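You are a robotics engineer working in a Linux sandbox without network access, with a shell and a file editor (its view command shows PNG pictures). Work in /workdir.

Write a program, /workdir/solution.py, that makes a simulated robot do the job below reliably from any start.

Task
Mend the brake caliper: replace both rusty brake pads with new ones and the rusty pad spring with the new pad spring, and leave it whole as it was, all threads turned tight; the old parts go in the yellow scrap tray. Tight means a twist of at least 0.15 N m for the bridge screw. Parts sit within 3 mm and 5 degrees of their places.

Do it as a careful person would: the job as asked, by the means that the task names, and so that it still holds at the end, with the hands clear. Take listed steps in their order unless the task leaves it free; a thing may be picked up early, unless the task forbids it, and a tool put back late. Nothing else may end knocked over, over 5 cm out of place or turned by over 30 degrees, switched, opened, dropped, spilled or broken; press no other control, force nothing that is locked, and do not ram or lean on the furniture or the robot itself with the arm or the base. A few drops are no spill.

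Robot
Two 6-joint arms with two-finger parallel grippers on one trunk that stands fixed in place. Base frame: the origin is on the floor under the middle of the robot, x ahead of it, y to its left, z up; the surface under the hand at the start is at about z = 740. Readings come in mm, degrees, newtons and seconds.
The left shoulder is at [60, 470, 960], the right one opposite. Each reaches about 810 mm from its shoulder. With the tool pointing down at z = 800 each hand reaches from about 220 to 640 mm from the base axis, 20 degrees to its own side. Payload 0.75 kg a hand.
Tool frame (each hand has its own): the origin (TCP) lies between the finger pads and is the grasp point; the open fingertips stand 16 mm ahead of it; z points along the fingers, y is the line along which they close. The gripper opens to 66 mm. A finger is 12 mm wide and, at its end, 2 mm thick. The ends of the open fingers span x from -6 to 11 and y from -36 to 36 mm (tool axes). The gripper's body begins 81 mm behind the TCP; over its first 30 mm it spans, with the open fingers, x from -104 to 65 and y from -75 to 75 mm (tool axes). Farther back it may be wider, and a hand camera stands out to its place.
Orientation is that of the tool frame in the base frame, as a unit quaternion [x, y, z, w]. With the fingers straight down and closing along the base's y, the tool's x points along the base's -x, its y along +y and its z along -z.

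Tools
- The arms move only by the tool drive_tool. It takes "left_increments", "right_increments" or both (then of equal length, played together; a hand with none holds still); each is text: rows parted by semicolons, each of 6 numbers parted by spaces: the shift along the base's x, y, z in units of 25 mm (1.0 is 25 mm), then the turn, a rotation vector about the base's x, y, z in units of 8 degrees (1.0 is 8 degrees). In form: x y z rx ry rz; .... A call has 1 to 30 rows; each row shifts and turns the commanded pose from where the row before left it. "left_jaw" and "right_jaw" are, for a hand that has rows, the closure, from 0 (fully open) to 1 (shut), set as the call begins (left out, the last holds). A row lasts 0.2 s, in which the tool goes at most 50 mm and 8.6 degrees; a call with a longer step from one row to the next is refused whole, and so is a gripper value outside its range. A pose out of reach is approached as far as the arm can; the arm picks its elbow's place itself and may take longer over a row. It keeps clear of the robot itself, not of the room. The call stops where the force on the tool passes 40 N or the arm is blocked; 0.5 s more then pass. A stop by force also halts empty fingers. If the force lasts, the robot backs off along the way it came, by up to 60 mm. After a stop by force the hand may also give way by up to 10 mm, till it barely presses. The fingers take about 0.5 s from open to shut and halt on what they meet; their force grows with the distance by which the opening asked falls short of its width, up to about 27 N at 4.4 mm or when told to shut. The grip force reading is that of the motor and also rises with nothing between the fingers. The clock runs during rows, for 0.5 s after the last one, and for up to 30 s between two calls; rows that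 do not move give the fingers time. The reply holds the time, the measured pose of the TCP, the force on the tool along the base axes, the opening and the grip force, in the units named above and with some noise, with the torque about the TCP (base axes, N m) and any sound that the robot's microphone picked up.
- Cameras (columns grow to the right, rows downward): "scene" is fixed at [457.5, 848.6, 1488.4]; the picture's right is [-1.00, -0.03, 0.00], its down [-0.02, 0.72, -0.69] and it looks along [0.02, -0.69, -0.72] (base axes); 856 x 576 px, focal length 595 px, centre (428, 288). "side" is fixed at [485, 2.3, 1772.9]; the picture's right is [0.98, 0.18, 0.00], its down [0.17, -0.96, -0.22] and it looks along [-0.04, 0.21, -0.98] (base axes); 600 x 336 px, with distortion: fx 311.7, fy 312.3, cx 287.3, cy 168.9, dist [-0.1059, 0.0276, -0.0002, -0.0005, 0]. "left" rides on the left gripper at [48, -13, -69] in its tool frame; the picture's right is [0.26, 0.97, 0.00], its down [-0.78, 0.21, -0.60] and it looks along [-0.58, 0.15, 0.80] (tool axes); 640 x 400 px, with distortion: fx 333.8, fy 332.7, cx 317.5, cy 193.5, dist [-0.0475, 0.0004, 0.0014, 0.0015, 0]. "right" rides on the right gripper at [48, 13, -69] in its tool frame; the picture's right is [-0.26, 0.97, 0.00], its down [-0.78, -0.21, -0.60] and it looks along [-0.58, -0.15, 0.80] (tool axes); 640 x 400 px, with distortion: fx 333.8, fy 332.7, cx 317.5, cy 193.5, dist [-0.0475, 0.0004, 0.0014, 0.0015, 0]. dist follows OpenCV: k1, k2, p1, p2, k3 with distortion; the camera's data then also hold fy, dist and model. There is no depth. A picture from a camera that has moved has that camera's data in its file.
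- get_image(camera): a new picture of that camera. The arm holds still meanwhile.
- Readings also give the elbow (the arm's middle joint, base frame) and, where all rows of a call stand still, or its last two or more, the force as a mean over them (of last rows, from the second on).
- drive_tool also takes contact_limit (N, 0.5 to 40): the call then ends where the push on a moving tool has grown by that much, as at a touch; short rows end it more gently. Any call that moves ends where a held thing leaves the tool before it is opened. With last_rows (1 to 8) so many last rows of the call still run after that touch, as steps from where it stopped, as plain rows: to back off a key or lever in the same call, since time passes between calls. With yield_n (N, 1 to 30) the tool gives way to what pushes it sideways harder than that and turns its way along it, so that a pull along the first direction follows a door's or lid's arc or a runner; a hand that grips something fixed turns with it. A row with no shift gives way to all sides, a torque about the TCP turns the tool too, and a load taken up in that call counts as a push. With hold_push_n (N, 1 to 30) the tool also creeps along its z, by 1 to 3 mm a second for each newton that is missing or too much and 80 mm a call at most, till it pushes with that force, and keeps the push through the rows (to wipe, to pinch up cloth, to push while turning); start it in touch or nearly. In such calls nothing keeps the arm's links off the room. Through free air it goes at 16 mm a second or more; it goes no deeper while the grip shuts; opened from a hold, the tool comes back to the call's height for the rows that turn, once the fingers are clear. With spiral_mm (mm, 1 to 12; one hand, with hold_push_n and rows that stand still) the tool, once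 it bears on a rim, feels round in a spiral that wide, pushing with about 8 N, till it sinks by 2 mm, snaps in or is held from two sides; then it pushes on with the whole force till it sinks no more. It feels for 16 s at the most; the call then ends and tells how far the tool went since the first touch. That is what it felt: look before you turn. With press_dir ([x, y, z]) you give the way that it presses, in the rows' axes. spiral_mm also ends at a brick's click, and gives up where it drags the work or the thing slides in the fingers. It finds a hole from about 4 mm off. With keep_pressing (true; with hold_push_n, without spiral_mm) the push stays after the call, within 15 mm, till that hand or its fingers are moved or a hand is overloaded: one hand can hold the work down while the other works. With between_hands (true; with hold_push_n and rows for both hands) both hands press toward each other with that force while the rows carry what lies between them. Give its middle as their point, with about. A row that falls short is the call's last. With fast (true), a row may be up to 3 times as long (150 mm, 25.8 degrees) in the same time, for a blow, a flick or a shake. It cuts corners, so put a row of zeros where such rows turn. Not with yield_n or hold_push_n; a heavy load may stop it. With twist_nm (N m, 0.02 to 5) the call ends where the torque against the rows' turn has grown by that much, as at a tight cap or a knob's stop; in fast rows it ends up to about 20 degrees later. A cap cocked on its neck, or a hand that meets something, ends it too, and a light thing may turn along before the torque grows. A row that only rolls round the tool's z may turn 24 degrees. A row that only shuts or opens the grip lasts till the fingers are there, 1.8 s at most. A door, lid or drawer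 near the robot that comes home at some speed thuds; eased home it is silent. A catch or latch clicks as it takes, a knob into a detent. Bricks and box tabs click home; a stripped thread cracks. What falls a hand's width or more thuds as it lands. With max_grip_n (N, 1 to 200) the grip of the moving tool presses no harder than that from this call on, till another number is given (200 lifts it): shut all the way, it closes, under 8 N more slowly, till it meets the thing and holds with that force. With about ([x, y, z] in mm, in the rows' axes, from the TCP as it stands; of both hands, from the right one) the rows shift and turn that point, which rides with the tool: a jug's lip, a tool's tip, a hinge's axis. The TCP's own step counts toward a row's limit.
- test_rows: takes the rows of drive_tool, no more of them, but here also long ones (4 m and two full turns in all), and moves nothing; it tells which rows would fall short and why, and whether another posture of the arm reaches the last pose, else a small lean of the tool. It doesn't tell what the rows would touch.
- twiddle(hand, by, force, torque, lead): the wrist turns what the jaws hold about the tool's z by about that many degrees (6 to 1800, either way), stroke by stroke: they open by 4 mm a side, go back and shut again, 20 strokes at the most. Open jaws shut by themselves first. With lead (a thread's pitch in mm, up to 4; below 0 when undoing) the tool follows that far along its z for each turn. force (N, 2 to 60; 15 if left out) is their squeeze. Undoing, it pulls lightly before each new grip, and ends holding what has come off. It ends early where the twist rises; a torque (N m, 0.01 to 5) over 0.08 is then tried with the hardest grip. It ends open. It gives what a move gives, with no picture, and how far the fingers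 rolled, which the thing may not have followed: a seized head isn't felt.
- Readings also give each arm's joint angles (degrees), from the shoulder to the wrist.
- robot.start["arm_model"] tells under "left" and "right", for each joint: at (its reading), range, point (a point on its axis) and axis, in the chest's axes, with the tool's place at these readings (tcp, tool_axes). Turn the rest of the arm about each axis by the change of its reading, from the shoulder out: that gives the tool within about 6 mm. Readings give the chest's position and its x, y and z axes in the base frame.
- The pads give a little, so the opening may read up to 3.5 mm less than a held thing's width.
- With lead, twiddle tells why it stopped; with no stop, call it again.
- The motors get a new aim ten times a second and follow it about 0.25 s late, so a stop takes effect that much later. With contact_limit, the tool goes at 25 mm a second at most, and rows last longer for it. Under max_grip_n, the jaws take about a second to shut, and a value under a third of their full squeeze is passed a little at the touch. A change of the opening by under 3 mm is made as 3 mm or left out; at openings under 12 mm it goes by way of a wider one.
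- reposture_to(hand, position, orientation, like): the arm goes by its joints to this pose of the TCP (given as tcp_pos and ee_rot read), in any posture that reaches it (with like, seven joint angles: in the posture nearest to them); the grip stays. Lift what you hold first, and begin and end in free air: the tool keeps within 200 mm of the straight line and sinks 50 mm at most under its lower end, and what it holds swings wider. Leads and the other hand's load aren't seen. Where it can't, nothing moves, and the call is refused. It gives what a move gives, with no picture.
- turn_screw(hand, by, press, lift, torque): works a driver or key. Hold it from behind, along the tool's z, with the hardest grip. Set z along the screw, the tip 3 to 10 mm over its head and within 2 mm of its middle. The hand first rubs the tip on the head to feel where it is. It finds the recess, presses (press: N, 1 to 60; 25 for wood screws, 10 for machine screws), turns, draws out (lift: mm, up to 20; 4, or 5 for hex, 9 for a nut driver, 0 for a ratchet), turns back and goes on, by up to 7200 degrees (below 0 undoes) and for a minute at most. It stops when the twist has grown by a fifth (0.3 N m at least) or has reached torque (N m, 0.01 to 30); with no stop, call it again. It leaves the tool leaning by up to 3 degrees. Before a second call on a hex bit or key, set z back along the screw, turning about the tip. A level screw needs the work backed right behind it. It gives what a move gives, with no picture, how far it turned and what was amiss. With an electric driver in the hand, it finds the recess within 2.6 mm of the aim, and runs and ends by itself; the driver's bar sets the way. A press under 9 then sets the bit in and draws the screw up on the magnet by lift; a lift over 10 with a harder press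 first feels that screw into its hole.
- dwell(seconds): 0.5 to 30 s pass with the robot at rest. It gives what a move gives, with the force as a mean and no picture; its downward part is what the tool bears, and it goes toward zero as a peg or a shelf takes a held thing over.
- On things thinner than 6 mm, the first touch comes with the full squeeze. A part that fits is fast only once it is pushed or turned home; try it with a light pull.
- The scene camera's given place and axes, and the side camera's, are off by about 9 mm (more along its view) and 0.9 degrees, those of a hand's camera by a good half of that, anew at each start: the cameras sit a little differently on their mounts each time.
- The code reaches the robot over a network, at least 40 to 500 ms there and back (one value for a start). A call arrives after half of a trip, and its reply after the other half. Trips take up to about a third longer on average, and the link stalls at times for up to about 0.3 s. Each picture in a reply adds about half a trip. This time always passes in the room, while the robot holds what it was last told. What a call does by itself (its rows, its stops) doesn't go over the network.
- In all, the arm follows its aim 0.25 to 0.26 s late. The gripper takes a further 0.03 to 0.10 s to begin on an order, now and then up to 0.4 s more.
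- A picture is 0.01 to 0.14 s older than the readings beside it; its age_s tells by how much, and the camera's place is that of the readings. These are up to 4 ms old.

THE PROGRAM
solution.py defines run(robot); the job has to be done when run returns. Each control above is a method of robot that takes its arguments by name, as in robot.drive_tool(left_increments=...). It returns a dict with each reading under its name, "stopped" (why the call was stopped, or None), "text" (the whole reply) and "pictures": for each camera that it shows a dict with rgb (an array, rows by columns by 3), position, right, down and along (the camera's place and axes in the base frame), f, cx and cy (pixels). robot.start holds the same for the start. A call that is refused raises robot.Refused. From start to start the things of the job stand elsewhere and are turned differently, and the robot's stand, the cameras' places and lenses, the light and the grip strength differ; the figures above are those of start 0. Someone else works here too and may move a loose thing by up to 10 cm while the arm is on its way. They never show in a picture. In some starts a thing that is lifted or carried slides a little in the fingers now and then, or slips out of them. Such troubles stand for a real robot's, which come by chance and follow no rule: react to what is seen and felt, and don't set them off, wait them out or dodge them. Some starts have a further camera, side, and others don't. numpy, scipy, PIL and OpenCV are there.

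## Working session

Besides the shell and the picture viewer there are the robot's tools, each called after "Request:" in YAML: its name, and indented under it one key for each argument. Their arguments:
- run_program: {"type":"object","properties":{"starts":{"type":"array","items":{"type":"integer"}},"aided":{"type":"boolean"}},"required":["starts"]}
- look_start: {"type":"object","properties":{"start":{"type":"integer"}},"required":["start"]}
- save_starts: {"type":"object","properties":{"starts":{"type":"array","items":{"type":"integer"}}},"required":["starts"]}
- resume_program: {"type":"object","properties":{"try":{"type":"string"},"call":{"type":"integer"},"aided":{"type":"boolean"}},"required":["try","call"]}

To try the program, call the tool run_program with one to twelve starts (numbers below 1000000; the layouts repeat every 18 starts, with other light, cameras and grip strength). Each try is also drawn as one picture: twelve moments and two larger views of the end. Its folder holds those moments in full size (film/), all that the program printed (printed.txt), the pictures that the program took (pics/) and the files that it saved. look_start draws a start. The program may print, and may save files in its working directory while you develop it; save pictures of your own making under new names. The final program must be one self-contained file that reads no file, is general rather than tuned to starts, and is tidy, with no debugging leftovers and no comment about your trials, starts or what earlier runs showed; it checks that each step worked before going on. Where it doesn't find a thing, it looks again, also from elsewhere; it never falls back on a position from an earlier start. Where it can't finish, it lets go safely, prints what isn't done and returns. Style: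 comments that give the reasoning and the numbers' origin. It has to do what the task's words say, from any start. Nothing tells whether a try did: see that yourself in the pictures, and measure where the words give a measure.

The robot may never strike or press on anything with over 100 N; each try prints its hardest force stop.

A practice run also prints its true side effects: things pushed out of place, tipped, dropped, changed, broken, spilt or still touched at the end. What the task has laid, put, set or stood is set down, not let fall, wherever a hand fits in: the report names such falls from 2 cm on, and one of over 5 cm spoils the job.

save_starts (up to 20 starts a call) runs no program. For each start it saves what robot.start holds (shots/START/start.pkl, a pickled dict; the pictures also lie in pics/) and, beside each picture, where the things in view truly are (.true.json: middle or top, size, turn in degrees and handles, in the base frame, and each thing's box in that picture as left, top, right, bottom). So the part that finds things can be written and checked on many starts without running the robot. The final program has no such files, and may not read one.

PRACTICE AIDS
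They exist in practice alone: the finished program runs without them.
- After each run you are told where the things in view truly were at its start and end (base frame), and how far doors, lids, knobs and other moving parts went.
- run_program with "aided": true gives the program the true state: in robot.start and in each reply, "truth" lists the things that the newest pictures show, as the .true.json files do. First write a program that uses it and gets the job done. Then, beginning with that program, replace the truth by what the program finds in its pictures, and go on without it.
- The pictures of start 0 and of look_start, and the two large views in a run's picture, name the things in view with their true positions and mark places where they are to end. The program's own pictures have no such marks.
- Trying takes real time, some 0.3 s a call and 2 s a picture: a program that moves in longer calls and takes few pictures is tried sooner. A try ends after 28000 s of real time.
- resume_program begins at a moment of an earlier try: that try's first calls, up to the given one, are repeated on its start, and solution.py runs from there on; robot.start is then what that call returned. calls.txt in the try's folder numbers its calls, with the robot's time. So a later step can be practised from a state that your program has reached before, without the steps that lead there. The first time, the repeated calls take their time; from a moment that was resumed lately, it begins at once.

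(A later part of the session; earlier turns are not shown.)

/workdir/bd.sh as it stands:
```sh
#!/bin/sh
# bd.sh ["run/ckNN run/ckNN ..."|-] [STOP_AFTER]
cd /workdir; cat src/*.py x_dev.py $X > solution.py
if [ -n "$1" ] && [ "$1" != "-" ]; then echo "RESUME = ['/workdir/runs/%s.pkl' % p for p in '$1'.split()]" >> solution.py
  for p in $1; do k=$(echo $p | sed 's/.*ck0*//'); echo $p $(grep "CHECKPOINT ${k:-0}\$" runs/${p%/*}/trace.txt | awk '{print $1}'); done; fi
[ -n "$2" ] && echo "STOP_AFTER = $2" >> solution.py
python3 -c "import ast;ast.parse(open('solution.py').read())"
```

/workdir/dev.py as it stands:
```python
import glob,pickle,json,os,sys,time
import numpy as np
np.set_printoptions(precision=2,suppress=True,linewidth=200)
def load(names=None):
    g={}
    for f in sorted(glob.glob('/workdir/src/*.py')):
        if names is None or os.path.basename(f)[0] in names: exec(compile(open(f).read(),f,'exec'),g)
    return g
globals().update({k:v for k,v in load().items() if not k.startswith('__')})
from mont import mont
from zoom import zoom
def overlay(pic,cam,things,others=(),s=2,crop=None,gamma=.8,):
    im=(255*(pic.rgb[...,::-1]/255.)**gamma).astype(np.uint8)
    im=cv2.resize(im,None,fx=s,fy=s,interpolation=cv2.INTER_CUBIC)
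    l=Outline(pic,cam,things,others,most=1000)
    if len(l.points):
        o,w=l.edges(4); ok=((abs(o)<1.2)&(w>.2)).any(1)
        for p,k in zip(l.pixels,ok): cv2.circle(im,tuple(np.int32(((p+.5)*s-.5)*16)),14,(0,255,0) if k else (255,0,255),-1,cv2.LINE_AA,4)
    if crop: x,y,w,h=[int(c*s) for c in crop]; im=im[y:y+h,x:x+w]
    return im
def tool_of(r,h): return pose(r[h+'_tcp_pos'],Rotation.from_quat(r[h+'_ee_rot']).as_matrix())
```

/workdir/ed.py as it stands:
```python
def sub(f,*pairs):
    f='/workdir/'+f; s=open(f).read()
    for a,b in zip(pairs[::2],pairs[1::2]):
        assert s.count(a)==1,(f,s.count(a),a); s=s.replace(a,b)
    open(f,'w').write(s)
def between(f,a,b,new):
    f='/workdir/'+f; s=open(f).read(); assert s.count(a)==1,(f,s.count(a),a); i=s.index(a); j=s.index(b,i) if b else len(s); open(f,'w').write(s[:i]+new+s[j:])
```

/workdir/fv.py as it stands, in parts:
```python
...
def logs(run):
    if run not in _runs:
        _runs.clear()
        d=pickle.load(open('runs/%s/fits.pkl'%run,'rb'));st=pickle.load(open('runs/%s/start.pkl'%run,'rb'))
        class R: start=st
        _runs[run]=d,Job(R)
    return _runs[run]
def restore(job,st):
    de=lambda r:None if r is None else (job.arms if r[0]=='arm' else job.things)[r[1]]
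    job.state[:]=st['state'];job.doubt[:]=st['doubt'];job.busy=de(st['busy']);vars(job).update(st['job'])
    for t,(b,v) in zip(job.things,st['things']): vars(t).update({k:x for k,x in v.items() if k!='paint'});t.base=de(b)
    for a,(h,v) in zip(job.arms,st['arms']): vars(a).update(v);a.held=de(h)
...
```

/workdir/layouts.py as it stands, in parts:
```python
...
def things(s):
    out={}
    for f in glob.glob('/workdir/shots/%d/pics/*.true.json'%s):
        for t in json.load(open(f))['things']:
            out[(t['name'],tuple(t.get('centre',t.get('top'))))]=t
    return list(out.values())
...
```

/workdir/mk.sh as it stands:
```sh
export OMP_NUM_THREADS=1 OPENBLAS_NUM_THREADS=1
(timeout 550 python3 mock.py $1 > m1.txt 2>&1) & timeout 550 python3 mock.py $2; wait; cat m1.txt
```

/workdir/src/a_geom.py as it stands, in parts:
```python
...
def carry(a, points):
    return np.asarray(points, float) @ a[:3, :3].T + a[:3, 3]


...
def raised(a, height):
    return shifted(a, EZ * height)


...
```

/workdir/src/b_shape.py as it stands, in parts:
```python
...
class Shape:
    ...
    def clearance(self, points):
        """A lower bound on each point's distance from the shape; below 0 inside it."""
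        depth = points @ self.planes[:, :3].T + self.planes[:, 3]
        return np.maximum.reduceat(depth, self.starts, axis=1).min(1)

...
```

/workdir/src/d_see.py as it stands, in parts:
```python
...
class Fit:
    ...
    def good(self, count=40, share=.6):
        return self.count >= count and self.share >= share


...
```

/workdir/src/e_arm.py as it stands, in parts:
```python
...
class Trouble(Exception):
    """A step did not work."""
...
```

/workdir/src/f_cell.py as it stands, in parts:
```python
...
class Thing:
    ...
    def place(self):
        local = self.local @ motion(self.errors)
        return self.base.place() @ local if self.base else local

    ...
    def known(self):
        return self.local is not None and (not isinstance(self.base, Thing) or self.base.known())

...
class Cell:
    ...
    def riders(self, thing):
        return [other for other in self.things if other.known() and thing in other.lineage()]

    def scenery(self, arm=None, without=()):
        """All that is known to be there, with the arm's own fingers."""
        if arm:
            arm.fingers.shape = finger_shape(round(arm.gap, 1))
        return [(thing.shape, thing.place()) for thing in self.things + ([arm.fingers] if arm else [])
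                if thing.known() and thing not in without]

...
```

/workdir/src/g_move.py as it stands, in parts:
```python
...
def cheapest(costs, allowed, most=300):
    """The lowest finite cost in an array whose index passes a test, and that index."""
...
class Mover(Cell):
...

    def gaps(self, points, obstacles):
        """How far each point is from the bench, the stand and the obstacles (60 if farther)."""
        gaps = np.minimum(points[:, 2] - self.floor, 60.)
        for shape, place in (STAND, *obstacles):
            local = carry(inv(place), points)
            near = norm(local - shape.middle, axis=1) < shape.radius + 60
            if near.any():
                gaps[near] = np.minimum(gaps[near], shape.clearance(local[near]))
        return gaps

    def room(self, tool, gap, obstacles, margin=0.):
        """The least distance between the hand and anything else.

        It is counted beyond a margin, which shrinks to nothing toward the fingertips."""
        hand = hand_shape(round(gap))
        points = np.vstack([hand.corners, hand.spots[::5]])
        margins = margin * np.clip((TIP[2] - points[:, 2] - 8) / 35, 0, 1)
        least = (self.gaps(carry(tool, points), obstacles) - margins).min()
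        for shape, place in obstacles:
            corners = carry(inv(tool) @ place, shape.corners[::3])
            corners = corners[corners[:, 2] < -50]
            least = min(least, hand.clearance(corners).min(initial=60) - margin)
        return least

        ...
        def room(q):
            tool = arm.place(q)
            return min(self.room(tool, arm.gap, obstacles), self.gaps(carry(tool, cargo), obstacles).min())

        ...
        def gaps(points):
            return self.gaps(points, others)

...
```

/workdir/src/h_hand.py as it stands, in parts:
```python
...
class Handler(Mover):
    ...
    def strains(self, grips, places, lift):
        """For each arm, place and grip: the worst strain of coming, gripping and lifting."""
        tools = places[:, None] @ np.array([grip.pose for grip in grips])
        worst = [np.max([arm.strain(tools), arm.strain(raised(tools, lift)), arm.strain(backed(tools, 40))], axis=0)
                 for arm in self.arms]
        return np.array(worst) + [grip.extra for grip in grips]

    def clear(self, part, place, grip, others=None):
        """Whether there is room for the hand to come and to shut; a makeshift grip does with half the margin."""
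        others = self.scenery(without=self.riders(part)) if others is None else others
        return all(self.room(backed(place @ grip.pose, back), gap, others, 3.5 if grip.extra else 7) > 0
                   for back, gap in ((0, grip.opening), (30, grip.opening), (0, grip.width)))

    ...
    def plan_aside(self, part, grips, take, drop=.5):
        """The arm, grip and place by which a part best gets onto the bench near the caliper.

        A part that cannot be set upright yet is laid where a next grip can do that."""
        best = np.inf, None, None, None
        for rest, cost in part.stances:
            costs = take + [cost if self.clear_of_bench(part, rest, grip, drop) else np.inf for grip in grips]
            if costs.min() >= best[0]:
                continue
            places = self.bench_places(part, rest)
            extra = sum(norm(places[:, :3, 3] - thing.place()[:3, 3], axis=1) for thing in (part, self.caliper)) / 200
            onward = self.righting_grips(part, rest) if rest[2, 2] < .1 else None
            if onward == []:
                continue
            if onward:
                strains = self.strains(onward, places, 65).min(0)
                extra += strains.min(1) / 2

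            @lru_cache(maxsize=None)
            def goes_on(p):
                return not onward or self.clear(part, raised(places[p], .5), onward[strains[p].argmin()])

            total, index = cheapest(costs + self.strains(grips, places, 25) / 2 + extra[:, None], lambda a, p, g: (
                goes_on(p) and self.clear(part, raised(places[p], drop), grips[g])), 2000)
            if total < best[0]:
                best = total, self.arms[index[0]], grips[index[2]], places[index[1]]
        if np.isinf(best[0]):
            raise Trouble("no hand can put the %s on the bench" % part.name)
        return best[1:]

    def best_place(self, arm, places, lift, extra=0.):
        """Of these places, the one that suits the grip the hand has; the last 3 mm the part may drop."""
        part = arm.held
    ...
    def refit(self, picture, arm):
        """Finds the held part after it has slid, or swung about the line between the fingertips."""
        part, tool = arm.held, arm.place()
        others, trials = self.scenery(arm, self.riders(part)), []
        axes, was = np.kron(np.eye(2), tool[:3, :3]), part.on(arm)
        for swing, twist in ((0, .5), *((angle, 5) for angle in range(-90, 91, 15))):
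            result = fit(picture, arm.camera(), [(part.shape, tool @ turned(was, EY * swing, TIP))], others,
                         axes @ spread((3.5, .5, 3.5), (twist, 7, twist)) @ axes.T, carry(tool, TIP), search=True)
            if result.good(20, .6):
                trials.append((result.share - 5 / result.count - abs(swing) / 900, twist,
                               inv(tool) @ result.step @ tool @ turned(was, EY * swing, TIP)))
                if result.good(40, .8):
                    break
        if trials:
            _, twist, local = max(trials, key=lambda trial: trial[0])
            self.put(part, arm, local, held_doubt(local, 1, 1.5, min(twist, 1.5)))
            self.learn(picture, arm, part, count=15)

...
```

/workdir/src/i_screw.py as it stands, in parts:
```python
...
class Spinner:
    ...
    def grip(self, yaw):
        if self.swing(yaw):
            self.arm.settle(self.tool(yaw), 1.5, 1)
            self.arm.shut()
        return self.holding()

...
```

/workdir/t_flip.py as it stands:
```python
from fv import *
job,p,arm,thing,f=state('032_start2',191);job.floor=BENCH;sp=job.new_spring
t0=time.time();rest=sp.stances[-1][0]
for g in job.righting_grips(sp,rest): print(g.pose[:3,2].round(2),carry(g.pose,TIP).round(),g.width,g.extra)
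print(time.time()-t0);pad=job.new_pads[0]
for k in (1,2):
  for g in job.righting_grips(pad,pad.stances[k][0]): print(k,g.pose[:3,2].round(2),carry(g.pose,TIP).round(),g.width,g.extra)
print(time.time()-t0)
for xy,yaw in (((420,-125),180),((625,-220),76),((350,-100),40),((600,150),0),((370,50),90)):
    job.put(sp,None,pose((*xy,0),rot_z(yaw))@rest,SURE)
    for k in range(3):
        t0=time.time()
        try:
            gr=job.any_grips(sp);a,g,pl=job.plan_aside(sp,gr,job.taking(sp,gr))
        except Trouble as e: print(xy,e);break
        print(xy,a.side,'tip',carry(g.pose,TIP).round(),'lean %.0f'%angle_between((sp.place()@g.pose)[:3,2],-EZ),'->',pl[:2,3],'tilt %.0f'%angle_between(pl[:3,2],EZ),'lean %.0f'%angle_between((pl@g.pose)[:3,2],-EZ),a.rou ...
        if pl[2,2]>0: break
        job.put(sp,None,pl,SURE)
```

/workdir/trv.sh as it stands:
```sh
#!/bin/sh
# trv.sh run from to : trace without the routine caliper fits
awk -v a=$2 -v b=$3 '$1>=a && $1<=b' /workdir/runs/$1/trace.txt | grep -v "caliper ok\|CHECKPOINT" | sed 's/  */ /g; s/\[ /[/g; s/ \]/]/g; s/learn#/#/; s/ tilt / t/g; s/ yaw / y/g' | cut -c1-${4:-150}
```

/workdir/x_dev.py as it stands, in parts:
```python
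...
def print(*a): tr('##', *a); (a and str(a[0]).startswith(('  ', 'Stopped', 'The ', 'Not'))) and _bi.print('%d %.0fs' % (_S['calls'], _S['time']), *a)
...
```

```bash
cd /workdir && ./trv.sh 037_start2 400 505 170 | grep -v "settle\|lower\|shut" | head -50; ./trv.sh 038_start11 505 560 170 | grep -v "settle\|lower\|shut"; cat > t_room.py <<'E'
# least modelled room of the hand at the end of each logged drive
from fv import *
run=sys.argv[1];a,b=map(int,sys.argv[2:4]);d,job=logs(run)
for v in d['drv']:
    if a<=v['call']<=b:
        f=[f for f in d['fits'] if f['call']<=v['call']][-1];restore(job,f['st']);job.floor=0
        arm=job.arms[v['side']=='right'];skip=[job.things[int(k)] for k in sys.argv[4:]]
        obs=[(t.name,t.shape,t.place()) for t in job.things if t.known() and t not in skip and t.base not in job.arms]
        r=min((min(job.room(arm.place(q),v['gap'],[(s,p)]) for q in [*v['aims'][::2],v['q']][-1 if len(sys.argv)>5 else 0:]),n) for n,s,p in obs)
        if r[0]<15: print(v['call'],v['side'],'%.1f'%r[0],r[1],'actual %.1f'%min(job.room(arm.place(v['q']),v['gap'],[(s,p)]) for n,s,p in obs),v['stop'])
E
python3 t_room.py 037_start2 407 480 12; python3 t_room.py 038_start11 89 161 12
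```

```text
 403 938 wit#4 [412.3 -202.1 752.1] up [-0. -0. -1.]
 405 949 #55 p71 r new spring ok 147/0.99 d 1.0/0.4 at [-65.6 -254.8 6.7] y-161 t180 ERR [0.4 -0.8 0.7] y0 t180
 407 952 #56 p72 r new spring ok 139/0.97 d 0.3/0.2 at [-65.5 -255. 6.7] y-160 t180 ERR [0.5 -1. 0.7] y1 t180
 407 952 located True None [0. -0. -1.] at [-65.5 -255. 6.7] y-160 t180 ERR [0.5 -1. 0.7] y1 t180
 407 952 ## at None up [0. -0. -1.] at [-65.5 -255. 6.7] y-160 t180 ERR [0.5 -1. 0.7] y1 t180
 407 952 aside right rel [0. 0. 1.] tip [0. 9. 11.] w 37.3 to [420. -200. 752.6] up [0. 0. -1.] lean 0
 407 952 pick new spring right w 37.3 x2.0 lean 0 [40. 48. 86. -3. 46. -71.] at [-65.5 -255. 6.7] y-160 t180 ERR [0.5 -1. 0.7] y1 t180
 411 960 #57 p73 r new spring ok 108/1.00 d 0.2/0.1 at [-65.4 -255. 6.7] y-161 t180 ERR [0.6 -1. 0.7] y0 t180
 413 962 #58 p74 r new spring ok 125/0.96 d 0.7/0.1 at [-65.7 -255.3 6.6] y-161 t180 ERR [0.3 -1.3 0.6] y0 t180
 416 965 #59 p75 r new spring ok 134/0.96 d 0.2/0.2 at [-65.7 -255.3 6.6] y-161 t180 ERR [0.3 -1.3 0.6] y0 t180
 420 973 #60 p76 r new spring ok 132/0.95 d 2.0/0.2 at [-67.6 -255.2 71.1] y-161 t180 ERR [0.4 -0.2 0.1] y-1 t180
 420 973 aside right rel [-0. 0. 1.] tip [0.1 7.6 11.] w 37.3 to [420. -200. 752.6] up [0. 0. -1.] lean 0
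 420 973 set_down None [420. -200. 752.6] 180
 423 978 #61 p77 r new spring ok 134/0.97 d 0.0/0.1 at [-54.3 -252.2 34.3] y-179 t180 ERR [0.7 -0.2 0.3] y-0 t179
 427 985 release at [-55.4 -249.5 5.3] y-180 t180 ERR [-0.4 2.5 -28.7] y-1 t179 lead [-0.2 1.7 0.7 -0.3 -0.7 -0.2]
 431 991 aside right rel [0. 0.7 0.7] tip [0. -23.3 6.1] w 37.3 to [445. -100. 778.5] up [0. -1. 0.3] lean 61
 431 991 pick new spring right w 37.3 x3.0 lean 45 [16. 48. 104. 72. 44. 40.] at [-55.5 -249.6 6.9] y-180 t180 ERR [-0.5 2.4 -27.1] y-1 t179
 436 1007 #62 p78 r new spring ok 87/0.97 d 2.0/0.2 at [-54.6 -251.1 6.9] y-179 t180 ERR [0.4 -1.1 0.9] y-0 t180
 439 1011 #63 p79 r new spring ok 105/0.93 d 0.2/0.0 at [-54.7 -251.1 6.9] y-179 t180 ERR [0.3 -1.1 0.9] y-0 t180
 441 1013 #64 p80 r new spring ok 122/0.98 d 0.3/0.0 at [-54.5 -251.2 6.8] y-179 t180 ERR [0.5 -1.2 0.8] y-0 t180
 447 1024 #65 p81 r new spring ok 115/0.93 d 1.1/0.9 at [-55.6 -252.7 70.5] y-180 t179 ERR [1.4 -0.7 0.5] y0 t180
 447 1024 aside right rel [-0. 0.7 0.7] tip [-0.1 -23.4 5.2] w 37.3 to [420. -150. 776.8] up [0. -0.9 0.4] lean 68
 447 1024 set_down None [420. -150. 776.8] 20
 451 1040 #66 p82 r new spring ok 118/0.97 d 0.3/0.2 at [-61.3 -198.6 63.5] y21 t67 ERR [0.7 -1.6 -0.5] y-0 t67
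 455 1046 release at [-55.2 -197.9 36.8] y20 t66 ERR [6.8 -0.9 -27.2] y-1 t67 lead [0.2 1.4 -0.2 -0.8 -0.4 -0.3]
 459 1052 whereabouts new spring [424.3 -150.8 776.8]
 474 1089 wit#5 [427.4 -154.5 739.5] up [0. -0. 1.]
 477 1101 #67 p86 r new spring ok 143/0.99 d 0.6/0.3 at [-50.6 -207.1 6.8] y20 t0 ERR [0.4 -0.1 0.8] y0 t0
 479 1105 #68 p87 r new spring ok 136/0.99 d 0.4/0.3 at [-50.7 -207.3 6.6] y20 t0 ERR [0.3 -0.3 0.6] y0 t0
 479 1105 located True None [0. -0. 1.] at [-50.7 -207.3 6.6] y20 t0 ERR [0.3 -0.3 0.6] y0 t0
 479 1105 pick new spring right w 20 x0.0 lean 0 [42. 53. 74. -4. 52. 20.] at [-50.7 -207.3 6.6] y20 t0 ERR [0.3 -0.3 0.6] y0 t0
 483 1113 #69 p88 r new spring ok 147/0.97 d 0.4/0.1 at [-50.7 -207.1 6.6] y20 t0 ERR [0.3 -0.1 0.6] y0 t0
 485 1115 #70 p89 r new spring ok 154/0.96 d 0.2/0.1 at [-50.7 -207.2 6.5] y20 t0 ERR [0.3 -0.2 0.5] y0 t0
 488 1118 #71 p90 r new spring ok 135/0.92 d 0.1/0.3 at [-50.7 -207.3 6.5] y20 t0 ERR [0.3 -0.3 0.5] y0 t0
 492 1125 #72 p91 r new spring ok 140/0.89 d 0.7/1.1 at [-51.1 -208.5 34.6] y20 t1 ERR [0.9 -0.5 -0.4] y0 t0
 492 1125 aside right rel [0. -0. -1.] tip [-0.3 0.2 2.6] w 20 to [420. -150. 740.] up [0. 0. 1.] lean 1
 492 1125 set_down None [420. -150. 740.] 20
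 495 1128 #73 p92 r new spring ok 142/0.90 d 0.0/0.1 at [-57.8 -201.5 31.6] y21 t0 ERR [0.2 -0.5 -0.4] y0 t1
 498 1134 release at [-57. -201.2 6.1] y20 t0 ERR [1. -0.2 -25.9] y-1 t1 lead [-0.3 1.9 0.2 0.2 -0.8 -0.6]
 503 1139 #74 p93 r new spring ok 154/0.94 d 1.6/0.1 at [-56.4 -199.8 6.8] y20 t0 ERR [0.6 -0.8 0.8] y0 t0
 503 1139 ## back True 241s at [-56.4 -199.8 6.8] y20 t0 ERR [0.6 -0.8 0.8] y0 t0
 503 1139 ## The caliper is mended.
 506 1079 release at [-129.2 143.4 40.4] y0 t73 ERR [-0.2 -0.6 -24.6] y0 t74 lead [0.3 1. -0.1 -0.2 -0.1 0.5]
 510 1084 whereabouts new spring [345.7 97.5 778.5]
 525 1122 wit#4 [347.2 117.5 740.1] up [-0. -0. 1.]
 528 1133 #78 p91 l new spring ok 137/1.00 d 0.3/0.1 at [-128.1 169.3 6.7] y180 t0 ERR [-0.1 0.3 0.7] y-0 t0
 530 1138 #79 p92 l new spring ok 141/0.99 d 0.4/0.1 at [-127.9 169.3 6.8] y-180 t0 ERR [0.1 0.3 0.8] y0 t0
 530 1138 located True None [-0. -0. 1.] at [-127.9 169.3 6.8] y-180 t0 ERR [0.1 0.3 0.8] y0 t0
 530 1138 pick new spring left w 20 x0.0 lean 0 [-49. 49. 84. -3. 47. -49.] at [-127.9 169.3 6.8] y-180 t0 ERR [0.1 0.3 0.8] y0 t0
 534 1143 #80 p93 l new spring ok 129/0.97 d 0.2/0.2 at [-127.9 169.3 6.8] y-180 t0 ERR [0.1 0.3 0.8] y0 t0
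 536 1144 #81 p94 l new spring NO 1/0.01 d 0.0/0.0 at [-127.9 169.3 6.8] y-180 t0 ERR [46.1 -10.7 0.8] y0 t0
 536 1144 ## the new spring is not where it was; trying again
 536 1144 whereabouts new spring [345.7 97.5 778.5]
 549 1171 wit#5 [282.7 132.4 740.1] up [-0. -0. 1.]
 552 1184 #82 p98 l new spring ok 135/0.99 d 0.2/0.3 at [-192.5 183.9 6.6] y-179 t0 ERR [-0.5 -0.1 0.6] y-0 t0
 560 1211 #83 p99 r new spring ok 140/0.99 d 1.0/0.6 at [-192.7 183.9 6.9] y-180 t0 ERR [-0.7 -0.1 0.9] y-1 t0
 560 1211 located True None [-0. -0. 1.] at [-192.7 183.9 6.9] y-180 t0 ERR [-0.7 -0.1 0.9] y-1 t0
 560 1211 ## at None up [-0. -0. 1.] at [-192.7 183.9 6.9] y-180 t0 ERR [-0.7 -0.1 0.9] y-1 t0
 560 1211 pick new spring left w 20 x0.0 lean 15 [-49. 47. 88. -17. 54. -40.] at [-192.7 183.9 6.9] y-180 t0 ERR [-0.7 -0.1 0.9] y-1 t0
424 right 14.0 new pad actual 14.3 None
426 right 10.4 new pad actual 14.2 None
427 right 12.3 new pad actual 13.8 None
428 right 12.0 new pad actual 13.6 None
429 right 9.4 new pad actual 9.4 None
430 right 7.4 new pad actual 11.0 None
438 right 14.1 hex key actual 14.1 None
440 right 10.8 hex key actual 13.4 None
442 right 8.1 new pad actual 8.1 None
443 right 5.3 hex key actual 7.8 None
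444 right 6.8 hex key actual 10.0 None
445 right 13.2 hex key actual 13.2 None
446 right 2.9 hex key actual 4.0 None
450 right 6.5 hex key actual 12.0 None
453 right 6.0 new pad actual 6.0 None
454 right 0.1 new pad actual 0.1 None
455 right -2.6 new pad actual 1.1 None
456 right -0.6 new pad actual 0.5 None
457 right -6.2 new pad actual -6.2 None
458 right -0.6 new pad actual -0.6 None
459 right 1.8 new pad actual 1.8 None
96 left 14.8 rusty pad actual 14.8 None
100 left 13.0 bridge actual 13.0 None
103 left 13.0 bridge actual 13.0 None
104 left 13.6 bridge actual 13.6 None
105 left 14.6 bridge actual 14.6 None
106 left 14.5 bridge actual 14.5 None
107 left 14.8 bridge actual 14.8 None
108 left 14.1 bridge actual 14.1 None
109 left 11.1 bridge actual 11.1 None
110 left 10.4 bridge actual 10.4 None
113 left 12.6 bridge actual 13.2 None
120 left 11.6 bridge actual 12.7 None
121 left 13.9 bridge actual 13.9 None
123 left 11.7 scrap tray actual 13.7 None
124 left 14.6 bridge actual 14.6 None
129 left 13.1 scrap tray actual 13.1 None
132 left 6.0 scrap tray actual 6.0 None
133 left 8.5 scrap tray actual 8.5 None
134 left 4.6 scrap tray actual 4.6 None
135 left 0.0 scrap tray actual 0.0 None
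136 left -0.7 scrap tray actual -0.1 None
137 left -2.6 scrap tray actual -0.4 None
138 left -1.6 scrap tray actual -0.3 None
139 left -0.2 scrap tray actual -0.2 None
140 left -0.4 scrap tray actual -0.4 None
141 left -0.2 scrap tray actual -0.2 None
142 left -0.2 scrap tray actual -0.2 None
143 left 3.2 scrap tray actual 8.6 None
```

```bash
cd /workdir && python3 - <<'E'
from ed import *
sub('src/g_move.py','''    def gaps(self, points, obstacles):
        """How far each point is from the bench, the stand and the obstacles (60 if farther)."""''','''    def gaps(self, points, obstacles, berth=0.):
        """How far each point is from the bench, or from a berth round the stand and the obstacles (60 at most)."""''',
'shape.clearance(local[near]))','shape.clearance(local[near]) - berth)',
'def room(self, tool, gap, obstacles, margin=0.):','def room(self, tool, gap, obstacles, margin=0., berth=0.):',
'self.gaps(carry(tool, points), obstacles) - margins','self.gaps(carry(tool, points), obstacles, berth) - margins',
'hand.clearance(corners).min(initial=60) - margin)','hand.clearance(corners).min(initial=60) - margin - berth)')
sub('src/h_hand.py','''    def clear(self, part, place, grip, others=None):''','''    def clear(self, part, place, grip, others=None, berth=0.):''',
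'''gap, others, 3.5 if grip.extra else 7) > 0
                   for back, gap in ((0, grip.opening), (30, grip.opening), (0, grip.width)))''','''gap, others, 3.5 if grip.extra else 7, berth) > 0
                   for back, gap in ((0, grip.opening), (40, grip.opening), (20, grip.opening), (0, grip.width)))''')
between('src/h_hand.py','''            @lru_cache(maxsize=None)
            def goes_on(p):''','''        if np.isinf(best[0]):
            raise Trouble("no hand can put''','''            @lru_cache(maxsize=None)
            def goes_on(p, berth):
                return not onward or self.clear(part, raised(places[p], .5), onward[strains[p].argmin()], berth=berth)

            costs = costs + self.strains(grips, places, 25) / 2 + extra[:, None]
            # A tilted part gives way as it lands, and then the hand sinks up to 16 mm lower than planned.
            for berth, risk in ((16, 0), (6, 4)):
                total, index = cheapest(costs + risk, lambda a, p, g: goes_on(p, berth / 2) and self.clear(
                    part, raised(places[p], drop), grips[g], berth=berth), 2000)
                if index:
                    break
            if total < best[0]:
                best = total, self.arms[index[0]], grips[index[2]], places[index[1]]
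''')
E
./bd.sh && python3 t_flip.py
```

```text
[ 0.   -0.71  0.71] [ 0. 23.  6.] 37.3 3.0
[0.   0.71 0.71] [  0. -23.   6.] 37.3 3.0
[ 0.   -0.71  0.71] [ 0. 23.  6.] 37.3 3.0
[0.   0.71 0.71] [  0. -23.   6.] 37.3 3.0
0.27165985107421875
1 [ 0.77  0.   -0.64] [-1.  0. 18.] 27.5 1.0
1 [ 0.77  0.   -0.64] [-1.  0. 21.] 27.5 1.0
2 [-0.87  0.   -0.5 ] [-5.  0. 21.] 27.5 2.666666666666667
2 [-0.87  0.   -0.5 ] [-5.  0. 24.] 27.5 2.666666666666667
2 [-0.77  0.   -0.64] [-4.  0. 22.] 27.5 3.0
0.5580458641052246
(420, -125) right tip [ 0. 11.  8.] lean 40 -> [ 420. -250.] tilt 74 lean 66 [   6.   54.  105.   83.   65. -157.] 3s
(625, -220) right tip [ 0. -9.  6.] lean 40 -> [ 420. -225.] tilt 74 lean 66 [  12.   64.   71.   50.   90. -142.] 2s
(350, -100) right tip [ 0. 23.  6.] lean 45 -> [345. -25.] tilt 74 lean 61 [38. 54. 88. 80. 56. 44.] 3s
(600, 150) left tip [ 0. -8.  9.] lean 30 -> [345. 450.] tilt 180 lean 30 [ 19.  36. 120. -47.  44. -32.] 2s
(600, 150) left tip [ 0. -7.  8.] lean 40 -> [345. 450.] tilt 74 lean 66 [ 25.  53. 100. -44.  87. 162.] 3s
(370, 50) right tip [ 0. 10.  9.] lean 30 -> [320. -25.] tilt 180 lean 30 [ 52.  53.  82.  41.  37. -94.] 4s
(370, 50) right tip [ 0. -7.  8.] lean 40 -> [320. -25.] tilt 74 lean 66 [  39.   64.   73.   69.   73. -135.] 3s
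```

```bash
cd /workdir && python3 fv.py 038_start11:40 038_start11:41 038_start11:9 038_start11:64
```

```text
(no output)
```

View /workdir/v/fv.png

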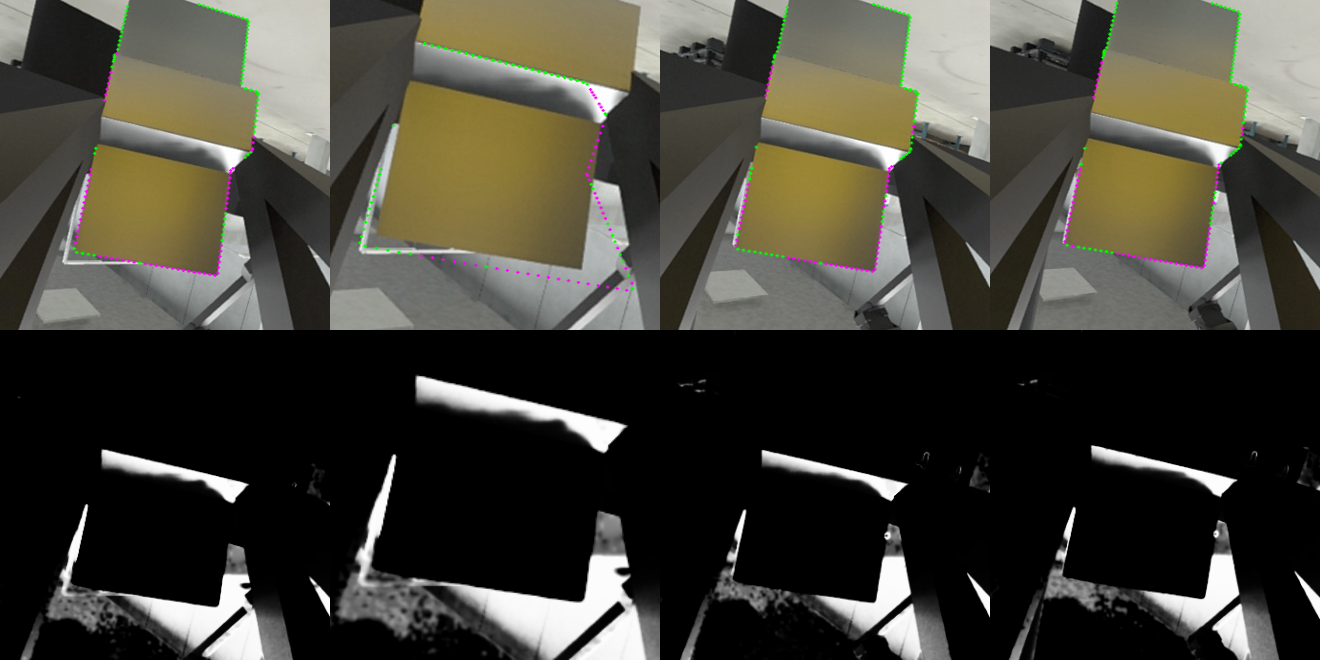

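```bash
cd /workdir && python3 - <<'E'
from ed import *
sub('src/h_hand.py','''        others, trials = self.scenery(arm, self.riders(part)), []
''','''        others, trials, least = self.scenery(arm, self.riders(part)), [], 20
''','''            if result.good(20, .6):
                trials''','''            if result.good(least, .6):
                trials''','''                if result.good(40, .8):
                    break
''','''                if result.good(40, .8):
                    break
            if twist < 1:   # steel mirrors what is near it, so a poor fit alone does not prove a swing
                least = max(least, .8 * result.count)
''')
E
./bd.sh && sh mk.sh "0 1 2 3 4 5 6 7 8" "9 10 11 12 13 14 15 16 17" 2>&1 | cut -c1-220
```

```text
9 [ 525. -100.] | R25:100 R0:320 R19/43 >(345,-150)/64 | R14/42 >(370,25)/59 L0/51 >tray/64 | R15/42 >(395,25)/54 L5/49 >tray/52 | R30/40 >(395,25)/54 L5/49 >tray/49 | R15/51 >seat/41 | R30/56 >seat/39 | R14/94 >seat/41 
10 [475.  50.] | L0:320 R20:100 L14/40 >(345,150)/104 | L14/42 >tray/109 | L14/45 >tray/73 | L25/41 >tray/107 | R5/48 >(345,0)/55 L15/66 >seat/44 | R0/63 >(320,0)/53 L24/78 >seat/40 | R0/75 >(320,-75)/76 L19/50 >seat/47 
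11 [475. -50.] | L20:100 R0:320 R14/42 >(370,-175)/81 | R20/48 >(320,100)/45 L0/82 >tray/67 | L34/40 >tray/54 | R30/47 >(345,125)/54 L0/81 >tray/58 | R14/67 >seat/44 | R25/66 >seat/42 | R15/51 >seat/41 | R19/96 >seat/47 
12 [475. -50.] | L20:100 R0:320 R14/42 >(420,-350)/95 | R14/42 >(320,50)/57 L0/69 >tray/67 | L34/40 >tray/54 | R24/41 >(370,50)/60 L0/56 >tray/58 | R15/67 >seat/44 | R25/66 >seat/42 | R14/101 >seat/41 | R15/96 >seat/42 |
13 [475. -50.] | L20:100 R0:320 R14/42 >(370,-175)/87 | R14/42 >(320,50)/57 L0/69 >tray/67 | L34/40 >tray/54 | R25/41 >(345,75)/58 L0/69 >tray/58 | R15/67 >seat/44 | R25/66 >seat/42 | R14/74 >seat/41 | R20/89 >seat/47 | 
14 [ 525. -100.] | R25:100 R0:320 R19/43 >(445,-275)/80 | R14/42 >(370,25)/59 L0/51 >tray/64 | R15/42 >(395,25)/54 L5/49 >tray/52 | R29/40 >(395,25)/54 L5/49 >tray/49 | R15/51 >seat/41 | R30/56 >seat/40 | R14/94 >seat/41
15 [525. 100.] | L0:320 L25:100 L19/42 >(395,150)/100 | L14/42 >tray/97 | L15/42 >tray/59 | L29/40 >tray/57 | R10/43 >(395,0)/51 L15/55 >seat/41 | R30/36 >(420,-50)/49 L30/54 >seat/38 | R0/87 >(370,-25)/51 L14/55 >seat/4
16 [475. -50.] | L20:100 R0:320 R14/42 >(370,-175)/81 | R14/42 >(320,50)/57 L0/69 >tray/67 | L35/40 >tray/54 | R24/41 >(370,50)/60 L0/56 >tray/58 | R15/67 >seat/44 | R25/66 >seat/42 | R14/64 >seat/41 | R19/95 >seat/47 | 
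noview new spring 253.67488798311553 0
17 [475.  50.] | L0:320 R20:100 L14/40 >(345,150)/104 | L14/42 >tray/109 | L14/45 >tray/73 | L25/41 >tray/107 | R5/48 >(370,-25)/58 L15/52 >seat/44 | R0/63 >(370,-75)/64 L25/52 >seat/40 | R39/39 >(320,25)/85 L10/47 >seat
0 [475. 150.] | L0:320 L0:320 L0/53 >(345,150)/88 | L0/54 >tray/81 | L0/57 >tray/99 | L5/46 >tray/87 | R20/40 >(320,50)/49 L0/67 >seat/56 | R5/44 >(320,25)/49 L5/62 >seat/45 | L15/44 >seat/69 | L0/88 >seat/53 | 23s 254ca
1 [ 475. -150.] | R0:320 R0:320 R0/53 >(345,-150)/88 | R0/54 >(345,0)/48 L0/48 >tray/49 | R0/57 >(320,0)/54 L0/50 >tray/54 | R5/46 >(345,0)/53 L10/58 >tray/52 | R0/85 >seat/56 | R5/68 >seat/45 | Rx16/32 >(420,-325)/80 R0
2 [475.  50.] | L0:320 R20:100 L14/40 >(345,150)/104 | L14/42 >tray/109 | L14/45 >tray/73 | L25/41 >tray/107 | R5/48 >(370,-25)/58 L15/52 >seat/44 | R0/63 >(370,-75)/64 L25/52 >seat/40 | R35/40 >(320,25)/83 L10/47 >seat/
3 [475.  50.] | L0:320 R20:100 L14/40 >(345,150)/104 | L14/42 >tray/109 | L14/45 >tray/73 | L25/41 >tray/107 | R0/63 >(370,-100)/73 L24/41 >seat/56 | R5/48 >(395,-100)/64 L30/45 >seat/46 | L15/44 >seat/41 | L19/106 >seat
4 [475.  50.] | L0:320 R20:100 L14/40 >(345,150)/104 | L14/42 >tray/109 | L14/45 >tray/73 | L25/41 >tray/107 | R5/48 >(370,0)/49 L15/60 >seat/44 | R0/63 >(345,-25)/55 L25/72 >seat/40 | R0/59 >(320,-50)/69 L14/53 >seat/41
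5 [475. -50.] | L20:100 R0:320 R14/42 >(320,-150)/74 | R14/42 >(320,50)/57 L0/69 >tray/67 | L34/40 >tray/54 | R25/41 >(370,50)/60 L0/56 >tray/58 | R14/67 >seat/44 | R25/66 >seat/42 | R14/100 >seat/41 | R10/83 >seat/35 | 
6 [475.  50.] | L0:320 R20:100 L14/40 >(345,150)/104 | L14/42 >tray/109 | L14/45 >tray/73 | L25/41 >tray/107 | R5/48 >(370,-25)/58 L15/52 >seat/44 | R0/63 >(370,-75)/64 L25/52 >seat/40 | R5/84 >(320,-75)/69 L19/50 >seat/
7 [475.  50.] | L0:320 R20:100 L14/40 >(320,150)/101 | L14/42 >tray/109 | L14/45 >tray/73 | L24/41 >tray/107 | R5/48 >(345,-50)/70 L15/49 >seat/44 | R0/63 >(370,-75)/64 L25/52 >seat/40 | L14/85 >seat/41 | L19/102 >seat/4
8 [475.  50.] | L0:320 R20:100 L14/40 >(345,150)/104 | L14/42 >tray/109 | L14/45 >tray/73 | L24/41 >tray/107 | R5/48 >(370,-25)/58 L15/52 >seat/44 | R0/63 >(370,-75)/64 L25/52 >seat/40 | R0/78 >(320,-75)/76 L19/50 >seat/
```

```bash
cd /workdir && ./bd.sh && rm -rf runs/025_* runs/027_* runs/028_* runs/029_* && df -h . | tail -1
```

```text
/dev/vda        252G  2.8G   79G   4% /
```

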